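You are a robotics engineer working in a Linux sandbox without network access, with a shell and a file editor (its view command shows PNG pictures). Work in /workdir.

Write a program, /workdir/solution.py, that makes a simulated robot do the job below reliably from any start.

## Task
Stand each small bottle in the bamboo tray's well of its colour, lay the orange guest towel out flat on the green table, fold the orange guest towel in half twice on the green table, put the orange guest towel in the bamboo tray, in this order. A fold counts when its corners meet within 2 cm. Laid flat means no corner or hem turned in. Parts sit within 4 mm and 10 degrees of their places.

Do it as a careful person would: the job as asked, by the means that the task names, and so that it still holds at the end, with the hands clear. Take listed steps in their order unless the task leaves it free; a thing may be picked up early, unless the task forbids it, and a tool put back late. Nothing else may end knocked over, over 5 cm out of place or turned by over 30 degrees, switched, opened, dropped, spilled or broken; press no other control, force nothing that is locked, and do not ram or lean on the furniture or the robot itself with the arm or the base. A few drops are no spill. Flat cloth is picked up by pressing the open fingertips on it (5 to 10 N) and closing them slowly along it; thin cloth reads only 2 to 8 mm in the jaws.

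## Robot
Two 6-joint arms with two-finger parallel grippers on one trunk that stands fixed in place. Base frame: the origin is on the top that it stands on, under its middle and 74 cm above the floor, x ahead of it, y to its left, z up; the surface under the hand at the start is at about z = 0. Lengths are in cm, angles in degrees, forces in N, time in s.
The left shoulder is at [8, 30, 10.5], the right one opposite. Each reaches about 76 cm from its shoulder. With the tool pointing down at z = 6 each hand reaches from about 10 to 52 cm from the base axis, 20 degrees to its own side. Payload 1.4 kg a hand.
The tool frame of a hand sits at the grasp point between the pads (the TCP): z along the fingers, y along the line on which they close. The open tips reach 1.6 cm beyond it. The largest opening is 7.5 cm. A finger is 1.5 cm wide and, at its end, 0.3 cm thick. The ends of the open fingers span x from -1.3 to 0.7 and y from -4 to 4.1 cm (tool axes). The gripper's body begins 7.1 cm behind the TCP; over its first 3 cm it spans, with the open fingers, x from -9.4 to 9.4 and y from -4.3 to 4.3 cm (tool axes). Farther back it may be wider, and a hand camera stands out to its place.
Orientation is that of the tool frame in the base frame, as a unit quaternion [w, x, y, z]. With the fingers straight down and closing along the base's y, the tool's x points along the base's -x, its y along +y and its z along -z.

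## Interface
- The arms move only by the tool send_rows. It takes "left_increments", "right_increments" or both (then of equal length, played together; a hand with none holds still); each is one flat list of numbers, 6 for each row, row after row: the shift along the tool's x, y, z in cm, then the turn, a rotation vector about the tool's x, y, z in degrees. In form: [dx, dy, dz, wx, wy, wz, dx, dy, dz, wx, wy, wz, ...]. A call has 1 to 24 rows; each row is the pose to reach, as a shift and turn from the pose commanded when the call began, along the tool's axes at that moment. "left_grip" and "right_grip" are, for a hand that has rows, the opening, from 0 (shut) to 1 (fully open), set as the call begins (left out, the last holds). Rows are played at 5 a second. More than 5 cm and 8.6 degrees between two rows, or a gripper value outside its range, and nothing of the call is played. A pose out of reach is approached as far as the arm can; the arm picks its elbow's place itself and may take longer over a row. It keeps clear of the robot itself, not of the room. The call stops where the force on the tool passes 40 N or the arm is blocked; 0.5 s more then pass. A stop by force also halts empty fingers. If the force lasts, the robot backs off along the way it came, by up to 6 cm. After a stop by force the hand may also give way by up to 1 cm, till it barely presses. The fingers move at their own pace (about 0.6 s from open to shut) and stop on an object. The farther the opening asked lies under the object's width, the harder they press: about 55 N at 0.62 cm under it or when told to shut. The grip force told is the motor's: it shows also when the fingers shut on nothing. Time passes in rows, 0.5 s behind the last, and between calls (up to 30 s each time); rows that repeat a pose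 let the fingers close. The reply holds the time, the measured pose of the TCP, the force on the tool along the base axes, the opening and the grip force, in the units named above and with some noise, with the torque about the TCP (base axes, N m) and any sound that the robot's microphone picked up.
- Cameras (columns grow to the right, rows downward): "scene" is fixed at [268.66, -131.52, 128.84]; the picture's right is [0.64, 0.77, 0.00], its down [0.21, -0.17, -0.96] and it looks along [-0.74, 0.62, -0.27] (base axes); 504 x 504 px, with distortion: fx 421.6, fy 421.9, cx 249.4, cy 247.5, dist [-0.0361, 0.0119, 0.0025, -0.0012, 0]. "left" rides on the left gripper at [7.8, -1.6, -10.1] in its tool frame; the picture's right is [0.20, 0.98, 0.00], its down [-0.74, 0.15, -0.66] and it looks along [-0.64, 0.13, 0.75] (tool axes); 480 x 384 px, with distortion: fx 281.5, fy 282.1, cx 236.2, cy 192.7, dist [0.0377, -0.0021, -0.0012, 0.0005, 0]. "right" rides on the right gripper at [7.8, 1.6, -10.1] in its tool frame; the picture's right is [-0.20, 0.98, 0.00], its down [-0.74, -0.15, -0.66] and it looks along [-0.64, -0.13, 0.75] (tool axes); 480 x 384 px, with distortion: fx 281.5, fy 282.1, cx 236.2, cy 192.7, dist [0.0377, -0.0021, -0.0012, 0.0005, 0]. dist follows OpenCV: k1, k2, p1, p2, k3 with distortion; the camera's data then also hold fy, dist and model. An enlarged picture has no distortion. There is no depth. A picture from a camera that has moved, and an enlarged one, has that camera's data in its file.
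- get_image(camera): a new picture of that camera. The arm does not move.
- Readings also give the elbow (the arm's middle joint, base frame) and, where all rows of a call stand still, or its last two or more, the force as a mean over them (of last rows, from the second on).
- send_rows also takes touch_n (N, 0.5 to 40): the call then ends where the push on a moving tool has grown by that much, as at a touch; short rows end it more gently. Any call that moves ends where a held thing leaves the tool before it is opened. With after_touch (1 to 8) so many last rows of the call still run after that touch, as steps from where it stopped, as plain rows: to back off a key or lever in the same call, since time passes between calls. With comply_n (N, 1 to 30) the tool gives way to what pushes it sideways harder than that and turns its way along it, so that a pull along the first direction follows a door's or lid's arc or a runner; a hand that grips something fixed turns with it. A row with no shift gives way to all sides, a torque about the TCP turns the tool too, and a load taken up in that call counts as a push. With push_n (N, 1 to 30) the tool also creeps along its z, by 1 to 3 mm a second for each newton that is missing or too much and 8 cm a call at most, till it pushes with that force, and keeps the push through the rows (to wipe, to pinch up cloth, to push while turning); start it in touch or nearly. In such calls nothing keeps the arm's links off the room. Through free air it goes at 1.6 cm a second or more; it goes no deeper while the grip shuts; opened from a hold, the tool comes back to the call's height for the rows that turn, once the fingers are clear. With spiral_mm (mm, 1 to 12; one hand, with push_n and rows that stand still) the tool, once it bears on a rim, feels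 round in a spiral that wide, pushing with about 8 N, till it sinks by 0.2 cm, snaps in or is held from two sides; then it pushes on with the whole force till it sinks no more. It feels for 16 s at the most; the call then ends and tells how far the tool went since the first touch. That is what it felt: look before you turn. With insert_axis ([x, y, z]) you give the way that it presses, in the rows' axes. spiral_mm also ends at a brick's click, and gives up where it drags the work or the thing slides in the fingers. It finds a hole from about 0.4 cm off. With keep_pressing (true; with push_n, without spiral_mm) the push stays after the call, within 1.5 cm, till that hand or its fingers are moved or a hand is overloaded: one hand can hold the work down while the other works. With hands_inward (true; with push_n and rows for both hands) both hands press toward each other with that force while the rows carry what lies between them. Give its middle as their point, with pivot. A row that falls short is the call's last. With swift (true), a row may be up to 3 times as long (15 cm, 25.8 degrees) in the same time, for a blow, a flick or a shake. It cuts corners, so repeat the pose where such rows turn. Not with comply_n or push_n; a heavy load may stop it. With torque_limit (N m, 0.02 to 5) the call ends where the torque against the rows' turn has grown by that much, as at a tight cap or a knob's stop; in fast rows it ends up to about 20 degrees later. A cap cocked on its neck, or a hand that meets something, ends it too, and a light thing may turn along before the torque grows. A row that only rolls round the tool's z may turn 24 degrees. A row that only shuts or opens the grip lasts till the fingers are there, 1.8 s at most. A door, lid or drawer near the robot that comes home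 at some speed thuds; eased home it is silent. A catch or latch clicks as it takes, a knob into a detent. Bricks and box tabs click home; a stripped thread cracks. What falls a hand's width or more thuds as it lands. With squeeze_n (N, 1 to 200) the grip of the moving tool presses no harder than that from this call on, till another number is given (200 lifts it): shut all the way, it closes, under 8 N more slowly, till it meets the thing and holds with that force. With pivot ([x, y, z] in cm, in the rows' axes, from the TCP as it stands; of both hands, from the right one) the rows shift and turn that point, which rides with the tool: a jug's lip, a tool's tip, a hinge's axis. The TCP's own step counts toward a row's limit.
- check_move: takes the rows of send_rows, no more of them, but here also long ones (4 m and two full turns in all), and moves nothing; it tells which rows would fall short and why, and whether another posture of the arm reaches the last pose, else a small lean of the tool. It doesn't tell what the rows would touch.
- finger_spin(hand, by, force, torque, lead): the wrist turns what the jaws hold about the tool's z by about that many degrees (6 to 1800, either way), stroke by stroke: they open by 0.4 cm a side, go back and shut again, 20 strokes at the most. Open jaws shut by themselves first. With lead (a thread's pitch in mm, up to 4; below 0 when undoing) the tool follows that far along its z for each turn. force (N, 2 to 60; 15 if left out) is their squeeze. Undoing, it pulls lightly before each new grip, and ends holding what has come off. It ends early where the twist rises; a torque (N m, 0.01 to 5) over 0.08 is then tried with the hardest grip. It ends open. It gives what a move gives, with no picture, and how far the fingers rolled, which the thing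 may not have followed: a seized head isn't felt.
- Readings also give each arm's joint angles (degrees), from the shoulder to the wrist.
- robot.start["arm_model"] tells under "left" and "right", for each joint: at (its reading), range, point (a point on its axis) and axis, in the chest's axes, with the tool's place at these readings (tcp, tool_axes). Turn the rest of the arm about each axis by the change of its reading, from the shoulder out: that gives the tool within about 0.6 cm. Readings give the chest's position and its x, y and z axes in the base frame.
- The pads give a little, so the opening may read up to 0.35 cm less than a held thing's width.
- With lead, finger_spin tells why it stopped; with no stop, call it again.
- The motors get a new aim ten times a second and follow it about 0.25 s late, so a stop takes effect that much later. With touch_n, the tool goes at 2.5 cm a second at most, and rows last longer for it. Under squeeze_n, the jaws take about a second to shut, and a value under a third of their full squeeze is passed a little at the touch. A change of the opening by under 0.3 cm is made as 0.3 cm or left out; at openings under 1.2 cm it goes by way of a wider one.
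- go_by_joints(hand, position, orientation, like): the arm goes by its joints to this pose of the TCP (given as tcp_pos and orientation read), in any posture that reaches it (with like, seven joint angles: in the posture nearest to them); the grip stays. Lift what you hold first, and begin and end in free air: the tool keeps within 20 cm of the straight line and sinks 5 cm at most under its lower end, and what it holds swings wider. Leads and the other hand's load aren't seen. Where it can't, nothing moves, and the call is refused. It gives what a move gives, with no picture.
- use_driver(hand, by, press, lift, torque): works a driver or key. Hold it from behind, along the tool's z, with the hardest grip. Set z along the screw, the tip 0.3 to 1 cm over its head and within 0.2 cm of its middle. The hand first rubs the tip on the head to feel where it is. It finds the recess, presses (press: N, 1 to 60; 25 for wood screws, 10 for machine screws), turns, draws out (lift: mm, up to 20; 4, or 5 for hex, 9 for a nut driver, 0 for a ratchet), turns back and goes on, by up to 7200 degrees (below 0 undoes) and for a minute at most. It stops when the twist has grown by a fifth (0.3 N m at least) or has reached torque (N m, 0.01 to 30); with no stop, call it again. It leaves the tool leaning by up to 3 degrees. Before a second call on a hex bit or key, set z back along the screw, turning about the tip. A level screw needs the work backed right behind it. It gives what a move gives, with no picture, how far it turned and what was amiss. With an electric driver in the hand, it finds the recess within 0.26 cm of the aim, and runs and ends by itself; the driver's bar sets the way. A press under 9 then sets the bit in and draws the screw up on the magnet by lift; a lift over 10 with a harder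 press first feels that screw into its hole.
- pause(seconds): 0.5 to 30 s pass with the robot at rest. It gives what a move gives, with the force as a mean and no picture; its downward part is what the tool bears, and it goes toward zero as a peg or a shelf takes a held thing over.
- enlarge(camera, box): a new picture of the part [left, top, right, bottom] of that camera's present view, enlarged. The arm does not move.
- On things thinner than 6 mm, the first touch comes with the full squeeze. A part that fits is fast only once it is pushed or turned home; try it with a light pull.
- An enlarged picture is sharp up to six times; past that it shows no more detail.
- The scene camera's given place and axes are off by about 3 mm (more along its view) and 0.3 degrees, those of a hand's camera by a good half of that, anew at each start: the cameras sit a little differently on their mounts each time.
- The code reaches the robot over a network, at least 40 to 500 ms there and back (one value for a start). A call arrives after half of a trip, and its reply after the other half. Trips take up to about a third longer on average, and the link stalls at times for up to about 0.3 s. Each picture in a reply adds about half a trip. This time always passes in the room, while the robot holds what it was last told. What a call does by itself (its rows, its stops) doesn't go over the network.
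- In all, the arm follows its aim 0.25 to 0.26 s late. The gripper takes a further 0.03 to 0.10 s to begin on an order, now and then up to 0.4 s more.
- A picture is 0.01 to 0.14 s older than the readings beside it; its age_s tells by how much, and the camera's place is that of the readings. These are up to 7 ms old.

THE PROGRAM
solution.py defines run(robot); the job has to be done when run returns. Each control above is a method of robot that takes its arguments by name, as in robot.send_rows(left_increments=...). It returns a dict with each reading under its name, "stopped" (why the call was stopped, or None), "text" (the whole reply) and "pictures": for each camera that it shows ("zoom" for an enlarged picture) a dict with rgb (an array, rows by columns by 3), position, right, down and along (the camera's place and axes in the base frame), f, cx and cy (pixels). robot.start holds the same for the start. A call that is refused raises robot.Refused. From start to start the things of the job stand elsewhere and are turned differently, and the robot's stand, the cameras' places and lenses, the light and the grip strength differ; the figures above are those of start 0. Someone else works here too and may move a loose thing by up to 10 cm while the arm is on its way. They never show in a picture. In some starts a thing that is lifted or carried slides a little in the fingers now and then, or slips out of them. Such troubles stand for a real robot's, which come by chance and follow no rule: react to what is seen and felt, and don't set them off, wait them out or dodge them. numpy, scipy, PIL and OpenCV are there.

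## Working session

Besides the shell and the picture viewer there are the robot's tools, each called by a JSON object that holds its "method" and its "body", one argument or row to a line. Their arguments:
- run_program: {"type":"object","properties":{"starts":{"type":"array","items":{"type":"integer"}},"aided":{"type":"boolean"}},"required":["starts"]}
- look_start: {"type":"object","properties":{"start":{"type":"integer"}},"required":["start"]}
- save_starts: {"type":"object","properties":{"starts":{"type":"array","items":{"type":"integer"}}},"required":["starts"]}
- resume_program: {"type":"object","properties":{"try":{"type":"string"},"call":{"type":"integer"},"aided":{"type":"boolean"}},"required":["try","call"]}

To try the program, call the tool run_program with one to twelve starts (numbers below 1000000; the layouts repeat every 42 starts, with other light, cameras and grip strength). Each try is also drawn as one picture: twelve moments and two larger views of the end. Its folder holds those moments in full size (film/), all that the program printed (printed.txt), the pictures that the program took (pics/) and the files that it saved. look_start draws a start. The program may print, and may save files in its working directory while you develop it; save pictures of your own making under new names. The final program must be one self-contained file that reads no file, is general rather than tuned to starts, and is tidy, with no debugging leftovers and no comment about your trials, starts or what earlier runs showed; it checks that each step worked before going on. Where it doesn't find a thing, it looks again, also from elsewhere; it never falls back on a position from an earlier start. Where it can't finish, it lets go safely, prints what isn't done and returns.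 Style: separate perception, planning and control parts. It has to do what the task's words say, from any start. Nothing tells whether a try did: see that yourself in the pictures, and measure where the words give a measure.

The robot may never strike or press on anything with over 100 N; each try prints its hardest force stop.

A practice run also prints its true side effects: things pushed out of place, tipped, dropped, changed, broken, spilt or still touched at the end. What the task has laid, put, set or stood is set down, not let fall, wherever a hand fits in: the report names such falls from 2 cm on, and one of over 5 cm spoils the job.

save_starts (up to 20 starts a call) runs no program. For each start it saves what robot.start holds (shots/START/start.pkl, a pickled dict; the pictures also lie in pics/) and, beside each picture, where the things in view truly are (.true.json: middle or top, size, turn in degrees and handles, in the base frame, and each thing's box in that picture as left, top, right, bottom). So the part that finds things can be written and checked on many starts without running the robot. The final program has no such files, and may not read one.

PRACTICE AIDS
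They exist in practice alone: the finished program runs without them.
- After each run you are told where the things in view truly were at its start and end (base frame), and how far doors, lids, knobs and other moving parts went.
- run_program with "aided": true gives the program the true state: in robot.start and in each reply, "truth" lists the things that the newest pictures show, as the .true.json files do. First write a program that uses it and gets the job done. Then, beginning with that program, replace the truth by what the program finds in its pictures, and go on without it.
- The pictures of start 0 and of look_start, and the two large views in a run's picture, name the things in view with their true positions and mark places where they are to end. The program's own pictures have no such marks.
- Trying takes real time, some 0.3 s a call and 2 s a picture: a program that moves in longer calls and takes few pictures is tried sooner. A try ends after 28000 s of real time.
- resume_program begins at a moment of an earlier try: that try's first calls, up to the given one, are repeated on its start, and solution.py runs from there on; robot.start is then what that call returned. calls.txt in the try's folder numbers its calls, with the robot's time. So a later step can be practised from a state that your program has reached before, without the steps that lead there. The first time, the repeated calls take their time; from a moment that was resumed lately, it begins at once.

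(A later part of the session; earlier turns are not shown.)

{"method": "run_program", "body": {
  "starts": [116,104,112,113,123,96,103,90,110,121],
  "aided": true
}}

```text
start 116: the program ran to its end; ended at 1809 s after 827 calls; force stops 0; side effects: none; picture: runs/073_start116/film.png
truly, at the start (base frame, cm): bamboo tray middle [28.9, 11.1, 1.3], turned 83.0 degrees; small hand cream bottle middle [41.3, -43.8, 4.3], turned 66.0 degrees; small bath foam bottle middle [47.2, -53.2, 4.3], turned 66.0 degrees; small shower gel bottle middle [46.9, -46.3, 4.3], turned 66.0 degrees; small sun lotion bottle middle [35.9, -48.1, 4.3], turned 66.0 degrees; small pillow mist bottle middle [41.5, -50.7, 4.3], turned 66.0 degrees; orange guest towel middle [40.5, -17.4, 2.0], its own corners [[37.7, -26.3, 0.3], [45.3, -14.3, 0.3], [49.2, -9.1, 2.8], [32.4, -25.0, 0.3]], 27% lying open; green table top [28.0, -15.0, 0.0], turned 90.0 degrees; bamboo tray top [31.6, 10.7, 0.6], turned 83.0 degrees; small grey tray middle [42.8, -47.9, 0.7], turned 66.0 degrees
truly, at the end (base frame, cm): bamboo tray middle [28.8, 11.1, 1.3], turned 83.0 degrees; orange guest towel middle [32.7, -19.4, 0.3], its own corners [[16.2, -38.7, 0.7], [57.7, -26.2, 0.6], [48.8, 0.2, 0.3], [7.6, -13.0, 0.6]], 100% lying open; green table top [28.0, -15.0, 0.0], turned 90.0 degrees; bamboo tray top [31.5, 10.8, 0.6], turned 83.0 degrees; small grey tray middle [42.8, -47.9, 0.7], turned 66.0 degrees
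STOPPED 115 stopped in row 13 (right hand): the held thing left the tool; the commanded pose is now th
Trying again: the purple bottle did not get there.
bottles done 361 809.6
site [ 35. -21.] 15
  c2+4 c3+1 w 0.29 0.38 span 31.6 n470 t1033 S0>0 0.84
w 0.4  DRAW True n499 t1088 S0>0 0.52
  c0+1 c3+1 w 0.22 0.35 span 24.9 n543 t1184 S0>1 1.0 sz [43.4 27.7] rag 0.4
  fold 17 w 0.24 0.26 Trying again: there is no clear way for the hands with the towel.
 n592 t1290 S1>0 0.53 sz [21.  30.3] rag 4.5 at [ 26. -28.] 16 off (-14.9 7.3) (-16.6 3.8) d 17.0
 DRAW False  c0+7 c3+7 w 0.37 0.0 Trying again: the pinch did not take the towel.
 n623 t1355 S0>0 0.53
  c0+7 c1+2 w 0.27 0.35 span 22.4 n665 t1457 S0>0 0.52
w 0.45  DRAW True n694 t1518 S0>0 0.48
  c0+2 c1+2 w 0.3 0.27 span 31.4 n761 t1666 S0>0 0.74
  c3+1 c0+1 w 0.29 0.26 span 25.6 n811 t1771 S0>1 1.0 sz [43.7 27.2] rag 0.4
  fold 12 w 0.11 0.26 Trying again: the pinch did not take the towel.
Trying again: no clear way for the arm.
FAILED 827 Setback('no clear way for the arm') ['run:2780', 'run:2295', 'persist:1703', 'free_hands:2465', 'withdraw:1666', 'park:1657', 'travel:1646', 'plan_travel:968']

start 104: the program ran to its end; ended at 2230 s after 1138 calls; force stops 0; side effects: none; picture: runs/073_start104/film.png
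truly, at the start (base frame, cm): bamboo tray middle [32.1, 18.9, 1.3], turned 72.0 degrees; small hand cream bottle middle [37.2, -47.4, 4.3], turned 92.0 degrees; small bath foam bottle middle [46.7, -53.3, 4.3], turned 92.0 degrees; small shower gel bottle middle [43.4, -47.2, 4.3], turned 92.0 degrees; small sun lotion bottle middle [34.3, -53.8, 4.3], turned 92.0 degrees; small pillow mist bottle middle [40.5, -53.5, 4.3], turned 92.0 degrees; orange guest towel middle [40.5, -17.4, 2.0], its own corners [[37.7, -26.3, 0.3], [45.3, -14.3, 0.3], [49.2, -9.1, 2.8], [32.4, -25.0, 0.3]], 27% lying open; green table top [28.0, -15.0, 0.0], turned 90.0 degrees; bamboo tray top [34.7, 18.0, 0.6], turned 72.0 degrees; small grey tray middle [40.4, -50.4, 0.7], turned 92.0 degrees
truly, at the end (base frame, cm): bamboo tray middle [32.1, 18.9, 1.3], turned 72.0 degrees; small hand cream bottle middle [16.5, 15.5, 4.5], turned -172.0 degrees; small bath foam bottle middle [17.8, 19.4, 4.5], turned 97.0 degrees; small shower gel bottle middle [19.0, 23.4, 4.5], turned -147.0 degrees; small sun lotion bottle middle [20.3, 27.2, 4.5], turned -168.0 degrees; small pillow mist bottle middle [21.5, 31.0, 4.5], turned -114.0 degrees; orange guest towel middle [34.4, -19.8, 0.7], its own corners [[37.8, -5.3, 0.9], [38.8, -2.8, 0.3], [49.6, -27.3, 0.4], [48.6, -29.0, 1.2]], 53% lying open; green table top [28.0, -15.0, 0.0], turned 90.0 degrees; bamboo tray top [34.7, 18.0, 0.6], turned 72.0 degrees; small grey tray middle [40.4, -50.4, 0.7], turned 92.0 degrees
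bottles done 285 586.0
site [ 35.5 -18. ] 21
  c2+2 c3+1 w 0.23 0.39 span 31.5 n382 t761 S0>0 0.74
  c2+5 c1+1 w 0.29 0.31 span 19.1 n423 t842 S0>0 0.71
  c3+1 c0+1 w 0.26 0.31 span 24.2 n465 t932 S0>1 1.0 sz [43.2 27.4] rag 0.6
  fold 13 w 0.26 0.21  n493 t990 S1>2 0.52 sz [21.6 28.1] rag 0.9 at [ 33. -22.] 21 off (-0.5 -1.4) (0.0 -1.9) d 1.9
  gap 1.1   fold 0 w 0.44 0.42 Trying again: the towel is not where it was.
 n540 t1079 S2>0 0.36 sz [19.4 24.6] rag 5.2 at [ 28. -24.] 63 off (-7.7 24.8) (-0.3 -0.6) (-6.9 24.6) d 26.4
  c3+1 c1+1 w 0.26 0.34 span 24.4 n583 t1167 S0>0 0.58
  SHAKE  c2+6 w 0.39  n622 t1250 S0>0 0.42
  SHAKE  c1+11 w 0.47  n655 t1316 S0>0 0.22
  c2+10 c2+10 Trying again: something is in the way of the towel.
Trying again: the right arm was stopped on its way.
site [ 34.5 -18.5] 21
 n736 t1466 S0>0 0.22
  c0+1 c2+4 w 0.44 0.34 span 31.2 n797 t1578 S0>0 0.47
  c2+1 c1+1 w 0.21 0.26 span 25.0 n848 t1684 S0>1 1.0 sz [43.6 27.7] rag 0.3
  fold 13 w 0.23 0.26  n879 t1747 S1>2 0.51 sz [21.5 27.8] rag 1.7 at [ 34. -24.] 24 off (2.3 2.3) (-0.5 -0.1) d 3.2
  gap 0.0   fold 0 STOPPED 893 stopped in row 3 (right hand): the held thing left the tool; the commanded pose is now the
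w 0.47 0.42  n933 t1849 S2>3 0.28 sz [21.5 15.2] rag 1.5 at [ 39. -32.] 12 off (-0.2 2.4) (2.1 4.7) (1.1 4.8) d 5.1
  gap 4.6 w 0.26  n972 t1911 S3>0 0.27 sz [22.1 14.9] rag 2.7 at [ 39. -32.] 12 off (0.0 -2.3) (2.3 2.3) (0.7 1.5) d 5.1
 DRAW False  SHAKE  c3+9 w 0.62  n1012 t1989 S0>0 0.22
  c0+1 c3+1 w 0.36 0.52 span 23.5 n1060 t2086 S0>1 1.0 sz [43.5 27.4] rag 1.0
  fold 11 w 0.23 0.29  n1093 t2152 S1>2 0.53 sz [21.5 28.7] rag 1.2 at [ 34. -21.] 22 off (-1.7 -2.0) (-0.6 -2.2) d 2.6
  gap 2.3 w 0.31  n1120 t2201 S2>2 0.53 sz [21.5 28.2] rag 1.1 at [ 34. -20.] 23 off (-1.6 -1.2) (-1.9 -1.9) d 2.7
  gap 3.1 Trying again: the towel is not to be seen.
 n1137 t2229 S2>2 0.53 sz [21.5 28.1] rag 1.2 at [ 34. -20.] 23 off (-1.6 -1.2) (-1.9 -1.9) d 2.7
FAILED 1138 Setback('the towel does not come to lie as it should') ['run:2780', 'run:2300']

start 112: the program ran to its end; ended at 1452 s after 707 calls; force stops 0; side effects: none; picture: runs/073_start112/film.png
truly, at the start (base frame, cm): bamboo tray middle [34.2, 24.4, 1.3], turned 92.0 degrees; small hand cream bottle middle [27.9, -31.2, 4.3], turned 111.0 degrees; small bath foam bottle middle [38.8, -33.6, 4.3], turned 111.0 degrees; small shower gel bottle middle [33.7, -28.9, 4.3], turned 111.0 degrees; small sun lotion bottle middle [27.3, -38.1, 4.3], turned 111.0 degrees; small pillow mist bottle middle [33.0, -35.8, 4.3], turned 111.0 degrees; orange guest towel middle [30.5, -7.4, 2.0], its own corners [[27.7, -16.3, 0.3], [35.3, -4.3, 0.3], [39.2, 0.9, 2.8], [22.4, -15.0, 0.3]], 27% lying open; green table top [18.0, -5.0, 0.0], turned 90.0 degrees; bamboo tray top [36.9, 24.5, 0.6], turned 92.0 degrees; small grey tray middle [31.9, -32.9, 0.7], turned 111.0 degrees
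truly, at the end (base frame, cm): bamboo tray middle [34.2, 24.4, 1.3], turned 92.0 degrees; small hand cream bottle middle [20.7, 15.7, 4.5], turned -158.0 degrees; small bath foam bottle middle [20.5, 19.8, 4.5], turned -161.0 degrees; small shower gel bottle middle [20.4, 23.8, 4.5], turned -128.0 degrees; small sun lotion bottle middle [20.3, 28.0, 4.5], turned -158.0 degrees; small pillow mist bottle middle [20.1, 32.0, 4.5], turned -125.0 degrees; orange guest towel middle [37.0, 25.2, 1.8], its own corners [[46.6, 17.7, 0.9], [46.5, 19.3, 0.9], [47.3, 18.9, 2.9], [46.6, 17.2, 1.3]], 27% lying open; green table top [18.0, -5.0, 0.0], turned 90.0 degrees; bamboo tray top [36.9, 24.5, 0.6], turned 92.0 degrees; small grey tray middle [31.9, -32.9, 0.7], turned 111.0 degrees
bottles done 291 623.2
site [33.  -1.5] 0
  c2+6 c3+3 w 0.42 0.36 span 31.6 n387 t807 S0>0 0.77
  c3+1 c0+1 w 0.3 0.21 span 25.3 n429 t901 S0>1 1.0 sz [43.4 27.8] rag 0.5
  fold 3 w 0.3 0.24  n460 t969 S1>2 0.51 sz [21.4 28.5] rag 0.9 at [40. -0.] 1 off (-0.1 -1.3) (-0.2 -2.5) d 2.5
  gap 1.8 w 0.75  n488 t1022 S2>2 0.51 sz [21.5 27.6] rag 0.7 at [34. -5.] 40 off (-0.2 -1.3) (-0.2 -2.2) d 2.2
  gap 1.1   fold 0 w 0.42 0.36  n527 t1096 S2>3 0.28 sz [21.6 14.6] rag 0.5 at [ 39. -10.] 37 off (-0.1 -1.2) (-1.6 -1.9) (-1.3 0.3) d 2.5
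  gap 2.0 STOPPED 536 stopped in row 3 (left hand): the held thing left the tool; the commanded pose is now the 
w 0.33  n554 t1148 S3>3 0.27 sz [21.4 14.6] rag 0.5 at [ 39. -10.] 36 off (-0.2 -1.2) (-0.9 -1.9) (-1.4 -0.4) d 2.1
  gap 1.3 w 0.81  n592 t1224 S3>4 0.27 sz [22.3 14.8] rag 0.7 at [38. 25.] 7 off (0.1 -0.9) (-0.2 -1.5) (-0.4 0.8) d 2.3
  gap 1.8 w 0.27  n617 t1268 S4>4 0.27 sz [22.8 14.8] rag 0.8 at [39. 25.] 6 off (0.1 -0.9) (-0.3 -1.4) (-0.2 0.3) d 1.7
  gap 1.9 DONE 630 1298.3 MB 435
UNSTOW TEST
w 0.75  n666 t1373 S2>3 0.26 sz [21.4 14.8] rag 1.4 at [37.  1.] 7 off (1.6 6.3) (-0.6 -0.5) (0.8 1.1) d 7.1
  gap 1.5 w 0.96  n706 t1451 S3>4 0.27 sz [23.6 15.6] rag 0.9 at [36. 25.] -2 off (-0.2 1.6) (0.0 -0.5) (0.7 1.2) d 2.1
  gap 1.6 DONE2

start 113: the program ran to its end; ended at 2696 s after 1432 calls; force stops 0; side effects: none; picture: runs/073_start113/film.png
truly, at the start (base frame, cm): bamboo tray middle [31.7, 53.0, 1.3], turned 92.0 degrees; small bath foam bottle middle [36.2, -15.5, 4.3], turned 78.0 degrees; small shower gel bottle middle [34.4, -8.8, 4.3], turned 78.0 degrees; small sun lotion bottle middle [24.1, -13.0, 4.3], turned 78.0 degrees; small pillow mist bottle middle [30.2, -14.2, 4.3], turned 78.0 degrees; orange guest towel middle [35.5, 17.6, 2.0], its own corners [[32.7, 8.7, 0.3], [40.3, 20.7, 0.3], [44.2, 25.9, 2.8], [27.4, 10.0, 0.3]], 27% lying open; green table top [23.0, 20.0, 0.0], turned 90.0 degrees; bamboo tray top [34.4, 53.1, 0.6], turned 92.0 degrees; small grey tray middle [30.8, -11.2, 0.7], turned 78.0 degrees
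truly, at the end (base frame, cm): bamboo tray middle [31.7, 53.0, 1.3], turned 92.0 degrees; small hand cream bottle middle [18.1, 44.4, 4.5], turned -132.0 degrees; small bath foam bottle middle [17.9, 48.5, 4.5], turned 123.0 degrees; small shower gel bottle middle [17.8, 52.5, 4.5], turned 119.0 degrees; small sun lotion bottle middle [17.6, 56.7, 4.5], turned 103.0 degrees; small pillow mist bottle middle [17.5, 60.6, 4.5], turned -92.0 degrees; orange guest towel middle [39.3, 10.6, 1.5], its own corners [[39.6, 15.5, 0.9], [23.1, 20.1, 0.6], [29.5, -1.2, 0.3], [54.3, 20.0, 0.3]], 40% lying open; green table top [23.0, 20.0, 0.0], turned 90.0 degrees; bamboo tray top [34.4, 53.1, 0.6], turned 92.0 degrees; small grey tray middle [30.9, -12.7, 0.7], turned 94.0 degrees
bottles done 282 560.8
site [38. 12.] 0
  c2+0 c3+1 w 0.25 0.42 span 31.5Trying again: a hand with the towel was stopped on its way.
site [37.5 10. ] 0
 n450 t855 S0>0 0.63
  SHAKE  c0+2 STOPPED 459 stopped in row 2 (right hand): the held thing left the tool; the commanded pose is now the
w 0.76  n489 t931 S0>0 0.32
  c2+9 c0+12 w 0.39 0.39 span 26.7 n533 t1013 S0>0 0.58
  c2+1 c1+13 STOPPED 538 stopped in row 5 (left hand): the arm was blocked (arm near the other arm); the commanded 
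Trying again: something is in the way of the towel.
site [37.5  9.5] 0
 n605 t1143 S0>0 0.58
  SHAKE  c0+6 w 0.87  n638 t1206 S0>0 0.41
  c0+7 c3+11 Trying again: the left arm was stopped on its way.
 n652 t1236 S0>0 0.41
  c1+8 c2+1 w 0.22 0.25 Trying again: a hand with the towel was stopped on its way.
site [37.5  9.5] 0
 n746 t1400 S0>0 0.29
  c1+9 c3+10 w 0.34 0.5 Trying again: a hand with the towel was stopped on its way.
site [37.5  9.5] 0
 n837 t1569 S0>0 0.27
  c1+13 c1+10 w 0.5 0.53 span 22.5 n880 t1663 S0>0 0.6
  c2+19 c2+11 w 0.53 0.36 span 22.5 n920 t1745 S0>0 0.55
  c0+2 c1+3 w 0.31 0.34 span 31.6Trying again: a hand with the towel was stopped on its way.
site [37.5  9.5] 0
 n1049 t1984 S0>0 0.37
  c0+2 c3+1 w 0.28 0.28 span 23.6 n1095 t2069 S0>0 0.99 sz [42.9 27.3] rag 0.8
  SHAKE  c2+7 w 0.48  n1131 t2142 S0>0 0.44
  c0+1 c2+11 Trying again: the right arm was stopped on its way.
 n1148 t2176 S0>0 0.44
  c0+2 c2+10 Trying again: no clear way for the arm.
 n1160 t2201 S0>0 0.44
  c0+11 c2+10 w 0.42 0.31 span 29.0 n1217 t2310 S0>0 0.65
  SHAKE  c0+8 w 0.78  n1250 t2371 S0>0 0.34
  c3+5 c0+10 w 0.34 0.42 span 31.6STOPPED 1284 stopped in row 3 (left hand): the arm was blocked (arm near the other arm); the commanded 
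Trying again: a hand with the towel was stopped on its way.
site [37.5  9.5] 0
 n1373 t2588 S0>0 0.26
  c0+1 c1+1 w 0.42 0.28 span 31.5 n1432 t2696 S0>0 0.4
FAILED 1432 Setback('the towel does not come to lie as it should') ['run:2780', 'run:2300']

start 123: the program ran to its end; ended at 2340 s after 1141 calls; force stops 0; side effects: none; picture: runs/073_start123/film.png
truly, at the start (base frame, cm): bamboo tray middle [24.2, 58.1, 1.3], turned 78.0 degrees; small bath foam bottle middle [38.7, -11.5, 4.3], turned 107.0 degrees; small shower gel bottle middle [33.9, -6.5, 4.3], turned 107.0 degrees; orange guest towel middle [35.5, 17.6, 2.0], its own corners [[32.7, 8.7, 0.3], [40.3, 20.7, 0.3], [44.2, 25.9, 2.8], [27.4, 10.0, 0.3]], 27% lying open; green table top [23.0, 20.0, 0.0], turned 90.0 degrees; bamboo tray top [26.8, 57.5, 0.6], turned 78.0 degrees; small grey tray middle [31.8, -10.3, 0.7], turned 107.0 degrees
truly, at the end (base frame, cm): bamboo tray middle [24.2, 58.1, 1.3], turned 78.0 degrees; orange guest towel middle [37.5, 14.5, 0.3], its own corners [[58.2, 29.7, 0.4], [15.0, 26.8, 1.2], [16.8, -0.1, 0.4], [60.1, 2.0, -0.3]], 100% lying open; green table top [23.0, 20.0, 0.0], turned 90.0 degrees; bamboo tray top [26.8, 57.5, 0.6], turned 78.0 degrees; small grey tray middle [31.8, -10.3, 0.7], turned 107.0 degrees
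bottles done 257 555.8
site [38.  13.5] 0
  c2+0 c3+1 w 0.24 0.42 span 31.6 n369 t765 S0>0 0.72
  c3+0 c0+5 w 0.33 0.24 span 19.4 n408 t847 S0>0 0.78
  c2+1 c1+2 w 0.24 0.24 span 24.1 n455 t944 S0>1 1.0 sz [42.9 27.8] rag 0.6
  fold 13 w 0.24 0.27  n492 t1020 S1>2 0.52 sz [21.1 28.2] rag 0.4 at [36. 12.] 5 off (0.0 -0.6) (-0.2 -1.0) d 1.0
  gap 0.7 w 0.6  n523 t1078 S2>2 0.52 sz [21.3 27.9] rag 1.0 at [26. 12.] 43 off (-0.1 -0.4) (-0.5 -0.8) d 0.9
  gap 0.5   fold 0 w 0.63 0.48  n575 t1165 S2>3 0.28 sz [21.9 14.8] rag 0.6 at [31.  7.] 47 off (-0.0 -0.3) (0.1 -1.0) (0.1 1.2) d 2.2
  gap 2.6 w 0.27  n609 t1223 S3>3 0.27 sz [21.7 14.9] rag 0.8 at [31.  7.] 45 off (-0.1 -0.3) (-0.0 -1.1) (0.3 1.1) d 2.3
  gap 1.9 w 0.87  n674 t1360 S3>0 0.27 sz [ 9.7 24.6] rag 1.9 at [30. 59.] -59 off (0.1 0.6) (1.0 0.9) (-1.4 1.6) d 2.5
  SHAKE  c0+17 STOPPED 684 stopped in row 2 (left hand): the held thing left the tool; the commanded pose is now the 
w 0.69  n715 t1438 S0>0 0.17
  c0+5 c2+4 w 0.24 0.24 span 28.0 n771 t1557 S0>0 0.64
  c2+12 c2+9 w 0.33 0.24 span 9.6 n810 t1643 S0>0 0.25
  c0+8 c1+0 w 0.0 0.24 Trying again: the pinch did not take the towel.
 n844 t1708 S0>0 0.26
  c0+8 c1+7 w 0.33 0.42 span 31.1 n895 t1820 S0>0 0.38
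  c0+9 c3+13 w 0.42 0.54 span 13.8 n929 t1904 S0>0 0.32
  c1+1 c2+2 w 0.3 0.36 span 23.9 n969 t1989 S0>1 1.0 sz [42.9 27.6] rag 0.4
  fold 15 w 0.0 0.0 Trying again: the pinch did not take the towel.
 n1000 t2051 S1>1 1.0 sz [42.6 27.5] rag 0.6 at [38. 15.] 3 off (-43.5 0.3) (-43.3 -0.5) d 27.8
  fold 15 w 0.0 0.0 Trying again: the pinch did not take the towel.
 n1026 t2104 S1>1 1.0 sz [42.9 27.4] rag 0.8 at [38. 15.] 4 off (-43.3 0.7) (-43.3 -0.1) d 27.8
  fold 16 Trying again: something is in the way of the towel.
site [38.  13.5] 0
 n1111 t2280 S1>1 1.0 sz [42.8 27.3] rag 0.7 at [37. 15.] 4 off (-43.3 0.7) (-43.3 -0.1) d 27.8
  fold 16 w 0.0 0.0 Trying again: the pinch did not take the towel.
 n1140 t2339 S1>1 1.0 sz [42.8 27. ] rag 1.1 at [38. 15.] 3 off (-43.4 0.1) (-43.3 -0.7) d 27.8
FAILED 1141 Setback('the towel does not come to lie as it should') ['run:2780', 'run:2300']

start 96: the program ran to its end; ended at 2428 s after 1146 calls; force stops 0; side effects: none; picture: runs/073_start96/film.png
truly, at the start (base frame, cm): bamboo tray middle [30.0, 35.8, 1.3], turned 85.0 degrees; small hand cream bottle middle [38.5, -31.7, 4.3], turned 82.0 degrees; small bath foam bottle middle [46.8, -39.1, 4.3], turned 82.0 degrees; small shower gel bottle middle [44.7, -32.6, 4.3], turned 82.0 degrees; small sun lotion bottle middle [34.6, -37.3, 4.3], turned 82.0 degrees; small pillow mist bottle middle [40.7, -38.2, 4.3], turned 82.0 degrees; orange guest towel middle [40.5, -7.4, 2.0], its own corners [[37.7, -16.3, 0.3], [45.3, -4.3, 0.3], [49.2, 0.9, 2.8], [32.4, -15.0, 0.3]], 27% lying open; bamboo tray top [32.7, 35.5, 0.6], turned 85.0 degrees; small grey tray middle [41.1, -35.2, 0.7], turned 82.0 degrees; sugar lumps carton middle [25.4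, 33.9, -25.0], turned 90.0 degrees; rosehip tea tin middle [25.4, 26.0, -26.6], turned 90.0 degrees
truly, at the end (base frame, cm): bamboo tray middle [30.0, 35.8, 1.3], turned 85.0 degrees; small hand cream bottle middle [15.5, 28.8, 4.5], turned 157.0 degrees; small bath foam bottle middle [15.8, 32.8, 4.5], turned -173.0 degrees; small shower gel bottle middle [16.2, 37.0, 4.5], turned -137.0 degrees; small sun lotion bottle middle [16.6, 41.0, 4.5], turned -168.0 degrees; small pillow mist bottle middle [16.8, 45.1, 4.5], turned -103.0 degrees; orange guest towel middle [33.7, 35.3, 1.8], its own corners [[43.2, 28.1, 1.3], [43.5, 28.9, 0.9], [43.6, 28.8, 3.3], [43.7, 27.6, 1.7]], 27% lying open; green table top [28.0, -5.0, 0.0], turned 90.0 degrees; bamboo tray top [32.7, 35.5, 0.6], turned 85.0 degrees; small grey tray middle [41.1, -35.2, 0.7], turned 82.0 degrees; sugar lumps carton middle [25.4, 33.9, -25.0], turned 90.0 degrees; butter shortbread carton middle [17.8, 33.9, -25.0], turned 90.0 degrees
bottles done 305 672.2
site [34.5  0. ] 0
  c2+1 c3+6 w 0.25 0.28 span 30.8 n402 t868 S0>0 0.64
  c3+1 c0+1 w 0.2 0.28 span 26.3 n452 t968 S0>0 0.96 sz [42.4 26.2] rag 1.7
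  c2+0 c1+2 w 0.23 0.28 span 25.4 n491 t1054 S0>1 0.98 sz [43.6 27.9] rag 0.8
  fold 5 w 0.25 0.33  n521 t1133 S1>2 0.52 sz [21.2 28.6] rag 0.4 at [39. -5.] 5 off (-0.3 -0.9) (0.1 -1.7) d 1.7
  gap 1.5 w 0.65  n546 t1183 S2>2 0.52 sz [21.2 28.3] rag 0.5 at [33. -4.] 26 off (-0.5 -0.8) (-0.4 -1.5) d 1.5
  gap 1.0   fold 0 w 0.42 0.42  n584 t1257 S2>3 0.28 sz [22.1 14.9] rag 0.9 at [ 37. -10.] 19 off (-0.3 -1.1) (-0.4 -1.7) (0.4 0.5) d 2.3
  gap 2.1 w 0.45  n611 t1314 S3>3 0.28 sz [22.2 14.7] rag 0.6 at [ 38. -10.] 18 off (-0.2 -1.0) (-0.3 -1.7) (-0.4 -0.3) d 1.7
  gap 1.3 w 0.82  n647 t1388 S3>4 0.26 sz [23.6 15.1] rag 0.9 at [34. 35.] -5 off (0.1 -0.8) (0.1 -1.5) (0.7 0.5) d 2.0
  gap 2.1 w 0.4  n672 t1434 S4>4 0.26 sz [23.  15.7] rag 0.9 at [34. 35.] -9 off (-0.1 -0.8) (0.0 -1.5) (0.3 -0.3) d 1.5
  gap 1.2 DONE 683 1452.9 MB 530
UNSTOW TEST
w 0.88  n721 t1532 S2>3 0.26 sz [22.9 15.5] rag 0.8 at [34. 37.] -7 off (0.0 -0.8) (0.1 -1.4) (0.1 -0.1) d 1.4
w 0.85  n784 t1654 S3>0 0.35 sz [19.5 24.5] rag 5.0 at [32. 17.] -5 off (3.3 -5.5) (1.3 17.5) (4.5 -3.8) d 23.0
  c1+15 c3+1 w 0.42 0.25 span 17.2 n819 t1737 S0>0 0.29
  c2+13 c0+2 w 0.7 0.25 span 25.7 n867 t1841 S0>0 0.68
  c2+0 c3+1 w 0.25 0.28 span 31.6 n915 t1945 S0>0 0.67
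  c3+1 c0+2 w 0.25 0.38 span 24.2 n961 t2041 S0>1 0.98 sz [43.8 27.6] rag 1.4
  fold 7 w 0.25 0.25  n991 t2119 S1>2 0.51 sz [21.7 28.6] rag 0.7 at [38. -3.] -0 off (-0.6 -1.4) (0.2 -1.6) d 1.6
  gap 1.6 w 0.45  n1016 t2169 S2>2 0.52 sz [21.6 28.6] rag 0.9 at [31. -2.] 26 off (-0.6 -1.4) (0.1 -1.5) d 1.5
  gap 1.5   fold 0 STOPPED 1026 stopped in row 3 (left hand): the held thing left the tool; the commanded pose is now the 
w 0.4 0.38  n1057 t2247 S2>3 0.28 sz [22.5 15. ] rag 0.5 at [34. -8.] 27 off (-0.5 -1.1) (0.0 -1.7) (-0.0 1.0) d 2.7
  gap 2.8 w 0.38  n1082 t2297 S3>3 0.28 sz [22.4 14.6] rag 0.4 at [35. -8.] 27 off (-0.4 -1.1) (-0.0 -1.7) (-0.0 0.4) d 2.0
  gap 1.8 w 0.82  n1119 t2377 S3>4 0.27 sz [23.6 14.8] rag 1.0 at [34. 36.] -0 off (-0.2 -0.8) (0.3 -1.3) (0.7 0.9) d 2.2
  gap 2.0 w 0.25  n1145 t2428 S4>4 0.27 sz [23.7 14.7] rag 1.4 at [34. 36.] -3 off (-0.3 -0.8) (0.3 -1.3) (0.1 -0.1) d 1.3
  gap 1.2 DONE2

start 103: the program ran to its end; ended at 1564 s after 830 calls; force stops 0; side effects: none; picture: runs/073_start103/film.png
truly, at the start (base frame, cm): bamboo tray middle [30.2, 31.1, 1.3], turned 96.0 degrees; small hand cream bottle middle [41.3, -37.7, 4.3], turned 85.0 degrees; small bath foam bottle middle [50.0, -44.7, 4.3], turned 85.0 degrees; small shower gel bottle middle [47.4, -38.3, 4.3], turned 85.0 degrees; small sun lotion bottle middle [37.6, -43.6, 4.3], turned 85.0 degrees; small pillow mist bottle middle [43.8, -44.2, 4.3], turned 85.0 degrees; orange guest towel middle [40.5, -7.4, 2.0], its own corners [[37.7, -16.3, 0.3], [45.3, -4.3, 0.3], [49.2, 0.9, 2.8], [32.4, -15.0, 0.3]], 27% lying open; green table top [28.0, -5.0, 0.0], turned 90.0 degrees; bamboo tray top [32.8, 31.3, 0.6], turned 96.0 degrees; small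 grey tray middle [44.1, -41.1, 0.7], turned 85.0 degrees
truly, at the end (base frame, cm): bamboo tray middle [30.2, 31.0, 1.3], turned 96.0 degrees; small hand cream bottle middle [17.2, 21.5, 4.5], turned 167.0 degrees; small bath foam bottle middle [16.9, 25.6, 4.5], turned 156.0 degrees; small shower gel bottle middle [16.6, 29.7, 4.5], turned -136.0 degrees; small sun lotion bottle middle [16.1, 33.7, 4.5], turned -135.0 degrees; small pillow mist bottle middle [15.6, 37.8, 4.5], turned -101.0 degrees; orange guest towel middle [33.9, 30.9, 1.8], its own corners [[44.5, 26.7, 0.9], [44.4, 25.1, 1.0], [44.5, 25.0, 1.9], [44.4, 25.5, 2.5]], 27% lying open; green table top [28.0, -5.0, 0.0], turned 90.0 degrees; bamboo tray top [32.9, 31.3, 0.6], turned 96.0 degrees; small grey tray middle [44.1, -41.1, 0.7], turned 85.0 degrees
STOPPED 252 stopped in row 18 (right hand): the held thing left the tool; the commanded pose is now th
Trying again: the pink bottle did not get there.
STOPPED 323 stopped in row 6 (left hand): the held thing left the tool; the commanded pose is now the 
Trying again: the pink bottle did not get there.
bottles done 413 802.7
site [34.5  0. ] 0
  c2+0 c3+1 w 0.27 0.43 span 31.7 n505 t973 S0>0 0.82
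  c2+1 c1+2 w 0.31 0.31 span 22.4 n540 t1044 S0>1 0.99 sz [43.5 27.3] rag 0.5
  fold 6 w 0.27 0.23  n573 t1122 S1>2 0.52 sz [21.1 28.6] rag 0.3 at [38. -5.] 2 off (-0.1 -1.1) (0.4 -1.5) d 1.6
  gap 1.5 w 0.78  n598 t1167 S2>2 0.52 sz [21.1 28.5] rag 0.6 at [30. -3.] 28 off (-0.1 -1.1) (0.5 -1.4) d 1.5
  gap 1.5   fold 0 w 0.51 0.47  n637 t1232 S2>3 0.28 sz [21.7 14.5] rag 0.5 at [34. -9.] 25 off (-0.1 -1.2) (-0.2 -1.7) (-1.1 0.2) d 2.1
  gap 2.1 w 0.23  n662 t1276 S3>3 0.28 sz [21.5 14.5] rag 0.5 at [34. -9.] 25 off (-0.1 -1.2) (-0.2 -1.7) (-2.9 0.6) d 3.5
  gap 2.0 w 0.35  n687 t1320 S3>3 0.27 sz [21.9 14.1] rag 0.3 at [34. -9.] 25 off (-0.2 -1.1) (-1.5 -1.5) (-2.7 0.5) d 3.0
  gap 0.7 w 0.9  n723 t1385 S3>4 0.26 sz [22.3 14.4] rag 0.9 at [33. 32.] 2 off (-0.2 -1.3) (-0.8 -1.8) (-0.6 -0.8) d 1.9
  gap 1.0 DONE 734 1400.3 MB 553
UNSTOW TEST
w 1.09  n769 t1468 S2>3 0.27 sz [21.2 14.6] rag 0.6 at [35.  8.] 11 off (-0.5 -1.8) (-0.4 -2.2) (0.0 -1.0) d 2.2
  gap 1.3 w 0.82  n804 t1525 S3>4 0.27 sz [22.4 15.2] rag 1.2 at [33. 32.] 9 off (-0.2 -1.6) (-0.2 -1.8) (0.2 -0.5) d 1.8
  gap 3.0 w 0.23  n829 t1564 S4>4 0.27 sz [23.3 15.2] rag 1.1 at [34. 31.] 6 off (-0.3 -1.6) (-0.2 -1.7) (-0.2 -1.2) d 1.7
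  gap 0.8 DONE2

start 90: the program ran to its end; ended at 1954 s after 960 calls; force stops 0; side effects: none; picture: runs/073_start90/film.png
truly, at the start (base frame, cm): bamboo tray middle [36.8, 32.6, 1.3], turned 80.0 degrees; small hand cream bottle middle [38.3, -31.6, 4.3], turned 111.0 degrees; small bath foam bottle middle [49.3, -34.0, 4.3], turned 111.0 degrees; small shower gel bottle middle [44.1, -29.4, 4.3], turned 111.0 degrees; small sun lotion bottle middle [37.7, -38.5, 4.3], turned 111.0 degrees; small pillow mist bottle middle [43.5, -36.3, 4.3], turned 111.0 degrees; orange guest towel middle [40.5, -7.4, 2.0], its own corners [[37.7, -16.3, 0.3], [45.3, -4.3, 0.3], [49.2, 0.9, 2.8], [32.4, -15.0, 0.3]], 27% lying open; green table top [28.0, -5.0, 0.0], turned 90.0 degrees; bamboo tray top [39.5, 32.1, 0.6], turned 80.0 degrees; small grey tray middle [42.3, -33.4, 0.7], turned 111.0 degrees
truly, at the end (base frame, cm): bamboo tray middle [36.9, 32.6, 1.3], turned 80.0 degrees; small hand cream bottle middle [21.9, 27.0, 4.5], turned -169.0 degrees; small bath foam bottle middle [22.6, 31.0, 4.5], turned -168.0 degrees; orange guest towel middle [37.0, -6.4, 1.1], its own corners [[48.9, -7.5, 2.1], [48.6, -9.7, 1.4], [48.7, -9.0, 0.9], [48.9, -8.2, 0.3]], 27% lying open; green table top [28.0, -5.0, 0.0], turned 90.0 degrees; bamboo tray top [39.5, 32.2, 0.6], turned 80.0 degrees; small grey tray middle [42.3, -33.4, 0.7], turned 111.0 degrees
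bottles done 285 606.6
site [34.5  0. ] 0
  c2+6 c3+1 w 0.44 0.42 span 31.6 n383 t794 S0>0 0.74
  c2+6 c1+0 w 0.0 0.23 Trying again: the pinch did not take the towel.
 n411 t849 S0>0 0.76
  c3+3 c0+4 w 0.29 0.26 span 16.1Trying again: there is no way to lay the towel down.
 n446 t931 S0>0 0.67
  c3+1 c0+1 w 0.29 0.26 span 25.1 n488 t1022 S0>1 1.0 sz [43.7 28. ] rag 0.3
  fold 6 w 0.26 0.23  n516 t1086 S1>2 0.53 sz [21.7 28.2] rag 1.1 at [39. -1.] 1 off (0.2 -1.9) (0.8 -2.3) d 2.4
  gap 1.9 w 0.75  n543 t1143 S2>2 0.52 sz [21.7 28.5] rag 0.7 at [32.  0.] 30 off (0.1 -1.8) (0.5 -2.2) d 2.3
  gap 1.8   fold 0 w 0.39 0.42  n584 t1221 S2>3 0.28 sz [22.1 14.6] rag 1.3 at [36. -5.] 30 off (0.1 -1.8) (0.9 -0.4) (0.6 0.8) d 2.7
  gap 3.0 w 0.21  n609 t1266 S3>3 0.28 sz [21.8 14.5] rag 0.8 at [36. -6.] 30 off (0.2 -1.7) (1.0 -0.3) (-0.5 0.3) d 2.1
  gap 1.9 w 0.88  n647 t1343 S3>4 0.27 sz [23.1 15.2] rag 0.6 at [42. 33.] -6 off (0.5 -0.8) (1.4 1.5) (0.7 3.0) d 3.8
  gap 3.7 w 0.34  n672 t1387 S4>4 0.27 sz [23.1 14.1] rag 1.3 at [41. 32.] -6 off (0.3 -0.9) (1.4 1.2) (0.7 2.3) d 3.2
  gap 3.1 w 0.36  n697 t1432 S4>4 0.27 sz [23.2 14.3] rag 0.8 at [41. 32.] -7 off (0.4 -0.9) (1.5 1.2) (0.7 2.3) d 3.2
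  gap 3.2 w 0.34  n722 t1477 S4>4 0.28 sz [23.4 14.6] rag 1.2 at [41. 32.] -9 off (0.3 -0.9) (1.3 1.1) (0.9 2.3) d 3.2
  gap 3.1   SHAKE  c1+17 w 0.49  n762 t1554 S0>0 0.24
  c0+1 c2+1 w 0.21 0.23 span 23.6 n811 t1655 S0>1 1.0 sz [43.6 27.7] rag 0.4
  fold 5 w 0.34 0.23  n841 t1727 S1>2 0.53 sz [21.  28.1] rag 0.5 at [41. -1.] 3 off (-0.3 -0.8) (0.2 -1.5) d 1.5
  gap 1.6 w 0.75  n868 t1784 S2>2 0.51 sz [21.3 27.7] rag 0.7 at [32.  0.] 27 off (-0.4 -0.8) (0.0 -1.5) d 1.5
  gap 1.0   fold 0 w 0.44 0.36  n909 t1861 S2>3 0.28 sz [21.9 14.2] rag 0.3 at [36. -5.] 24 off (-0.5 -0.8) (-0.2 -1.1) (-0.0 1.4) d 2.6
  gap 2.6 w 0.42  n934 t1907 S3>3 0.28 sz [21.9 14.1] rag 0.5 at [36. -6.] 24 off (-0.5 -0.7) (-0.2 -1.2) (0.2 0.8) d 2.0
  gap 2.0 w 0.65  n959 t1953 S3>3 0.27 sz [21.9 14.3] rag 1.1 at [36. -6.] 21 off (-0.5 -0.7) (-0.8 -1.3) (0.3 0.7) d 2.2
FAILED 960 Setback('the towel does not come to lie as it should') ['run:2780', 'run:2300']

start 110: the program ran to its end; ended at 1396 s after 754 calls; force stops 0; side effects: none; picture: runs/073_start110/film.png
truly, at the start (base frame, cm): bamboo tray middle [36.6, 25.8, 1.3], turned 94.0 degrees; small hand cream bottle middle [32.5, -37.8, 4.3], turned 89.0 degrees; small bath foam bottle middle [41.7, -44.1, 4.3], turned 89.0 degrees; small shower gel bottle middle [38.7, -37.8, 4.3], turned 89.0 degrees; small sun lotion bottle middle [29.3, -43.9, 4.3], turned 89.0 degrees; small pillow mist bottle middle [35.5, -44.0, 4.3], turned 89.0 degrees; orange guest towel middle [35.5, -12.4, 2.0], its own corners [[32.7, -21.3, 0.3], [40.3, -9.3, 0.3], [44.2, -4.1, 2.8], [27.4, -20.0, 0.3]], 27% lying open; green table top [23.0, -10.0, 0.0], turned 90.0 degrees; bamboo tray top [39.3, 26.0, 0.6], turned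 94.0 degrees; small grey tray middle [35.5, -40.9, 0.7], turned 89.0 degrees
truly, at the end (base frame, cm): bamboo tray middle [36.6, 25.8, 1.3], turned 94.0 degrees; small hand cream bottle middle [23.3, 16.8, 4.5], turned 173.0 degrees; small bath foam bottle middle [23.1, 20.8, 4.5], turned -175.0 degrees; small shower gel bottle middle [22.8, 25.0, 4.5], turned 139.0 degrees; small sun lotion bottle middle [22.6, 29.0, 4.5], turned -151.0 degrees; small pillow mist bottle middle [22.2, 33.0, 4.5], turned -151.0 degrees; orange guest towel middle [40.1, 26.1, 1.8], its own corners [[51.3, 22.2, 0.9], [50.4, 19.8, 1.2], [50.8, 19.8, 1.9], [50.7, 20.4, 2.5]], 27% lying open; green table top [23.0, -10.0, 0.0], turned 90.0 degrees; bamboo tray top [39.3, 26.0, 0.6], turned 94.0 degrees; small grey tray middle [35.5, -40.9, 0.7], turned 89.0 degrees
STOPPED 183 stopped in row 17 (right hand): the held thing left the tool; the commanded pose is now th
Trying again: the blue bottle did not get there.
bottles done 360 693.3
site [34.5 -1.5] 0
  c2+1 c3+1 w 0.23 0.44 span 31.5 n461 t870 S0>0 0.83
  c2+1 c1+2 w 0.29 0.31 span 24.1 n504 t950 S0>1 1.0 sz [43.6 28. ] rag 0.5
  fold 6 w 0.26 0.23  n538 t1019 S1>2 0.52 sz [21.5 28.6] rag 1.1 at [41. -1.] 5 off (-0.8 -1.0) (0.5 -1.3) d 1.4
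  gap 1.5 w 0.44  n563 t1063 S2>2 0.51 sz [21.5 27.7] rag 0.4 at [38. -4.] 27 off (-0.9 -0.9) (0.6 -1.3) d 1.4
  gap 1.2   fold 0 w 0.44 0.6  n604 t1129 S2>3 0.28 sz [21.6 14.3] rag 0.5 at [ 41. -10.] 27 off (-0.8 -1.1) (-0.3 -1.2) (-0.6 0.5) d 1.8
  gap 2.3 w 0.42  n629 t1170 S3>3 0.27 sz [21.7 14. ] rag 0.3 at [ 41. -10.] 27 off (-0.8 -1.1) (-0.3 -1.2) (-0.4 -1.0) d 1.3
  gap 0.4 w 0.86  n667 t1238 S3>4 0.26 sz [22.5 14.5] rag 0.7 at [41. 26.] 8 off (-0.8 -1.5) (-0.3 -1.7) (-0.6 -1.4) d 1.7
  gap 0.5 DONE 680 1259.5 MB 501
UNSTOW TEST
w 1.12  n716 t1326 S2>3 0.27 sz [21.5 14.6] rag 0.7 at [41.  2.] -1 off (-1.2 -2.6) (-0.9 -2.6) (-0.9 -2.2) d 2.9
  gap 0.8 w 0.86  n753 t1396 S3>4 0.27 sz [22.4 15.1] rag 0.7 at [40. 26.] 5 off (-1.1 -2.3) (-0.7 -2.4) (-0.7 -1.7) d 2.6
  gap 0.9 DONE2

start 121: the program ran to its end; ended at 1405 s after 739 calls; force stops 0; side effects: none; picture: runs/073_start121/film.png
truly, at the start (base frame, cm): bamboo tray middle [32.2, 56.0, 1.3], turned 96.0 degrees; small hand cream bottle middle [35.4, -14.7, 4.3], turned 98.0 degrees; small bath foam bottle middle [45.4, -19.6, 4.3], turned 98.0 degrees; small shower gel bottle middle [41.5, -13.9, 4.3], turned 98.0 degrees; small sun lotion bottle middle [33.2, -21.3, 4.3], turned 98.0 degrees; small pillow mist bottle middle [39.3, -20.4, 4.3], turned 98.0 degrees; orange guest towel middle [40.5, 12.6, 2.0], its own corners [[37.7, 3.7, 0.3], [45.3, 15.7, 0.3], [49.2, 20.9, 2.8], [32.4, 5.0, 0.3]], 27% lying open; green table top [28.0, 15.0, 0.0], turned 90.0 degrees; small grey tray middle [38.9, -17.4, 0.7], turned 98.0 degrees
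truly, at the end (base frame, cm): bamboo tray middle [32.2, 56.0, 1.3], turned 96.0 degrees; small bath foam bottle middle [19.0, 50.5, 4.5], turned 157.0 degrees; small shower gel bottle middle [18.5, 54.5, 4.5], turned 119.0 degrees; small sun lotion bottle middle [18.1, 58.5, 4.5], turned -161.0 degrees; small pillow mist bottle middle [17.5, 62.7, 4.5], turned -82.0 degrees; orange guest towel middle [35.7, 56.0, 1.8], its own corners [[46.8, 51.0, 1.2], [46.1, 51.7, 0.9], [46.7, 51.7, 2.5], [47.1, 50.3, 1.5]], 27% lying open; green table top [28.0, 15.0, 0.0], turned 90.0 degrees; bamboo tray top [34.9, 56.3, 0.6], turned 96.0 degrees; small grey tray middle [38.9, -17.4, 0.7], turned 98.0 degrees
truly, parts that move: remote battery cover turns from 0 (shut) to 130 (open) degrees: 0 at the start, 0 to 0 on the way, 0 at the end
bottles done 287 579.6
site [38.   7.5] 0
  c2+0 c3+1 w 0.24 0.4 span 31.7 n390 t749 S0>0 0.75
  c2+1 c1+2 w 0.25 0.46 span 21.1 n423 t820 S0>0 0.75
  c3+1 c0+1 w 0.27 0.22 span 25.5 n468 t906 S0>1 1.0 sz [43.1 27.3] rag 0.4
  fold 13 w 0.29 0.26  n496 t970 S1>2 0.52 sz [21.5 28.3] rag 0.8 at [36.  8.] 9 off (-0.2 -1.0) (0.1 -2.1) d 2.1
  gap 1.3 w 0.73  n521 t1013 S2>2 0.52 sz [21.7 28.3] rag 0.7 at [30.  7.] 31 off (-0.1 -1.0) (-0.2 -2.1) d 2.1
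  gap 1.4   fold 0 w 0.5 0.43  n564 t1081 S2>3 0.28 sz [21.5 14.7] rag 0.7 at [35.  1.] 29 off (-0.1 -1.0) (0.0 -1.4) (-0.7 1.0) d 2.5
  gap 2.5 w 0.63  n589 t1121 S3>3 0.28 sz [21.8 14.3] rag 0.4 at [35.  1.] 29 off (-0.1 -1.0) (0.0 -1.4) (-0.6 -0.5) d 1.4
  gap 0.4 w 0.87  n629 t1213 S3>4 0.27 sz [22.3 14.5] rag 0.6 at [37. 58.] 11 off (-0.0 -0.7) (0.3 -1.3) (-0.3 0.3) d 1.6
  gap 1.6 DONE 642 1235.6 MB 544
UNSTOW TEST
w 0.86  n677 t1299 S2>3 0.25 sz [21.  14.4] rag 1.2 at [38. 33.] 2 off (-1.2 0.9) (0.5 -3.1) (3.4 -5.2) d 7.7
  gap 0.1 w 0.79  n713 t1363 S3>4 0.27 sz [22.3 15.1] rag 0.6 at [36. 57.] 10 off (0.6 -0.8) (0.9 -1.5) (0.7 0.2) d 1.7
  gap 1.9 w 0.25  n738 t1405 S4>4 0.27 sz [22.5 15.4] rag 0.6 at [36. 57.] 9 off (0.6 -0.8) (0.8 -1.5) (0.6 -0.1) d 1.7
  gap 1.7 DONE2
```

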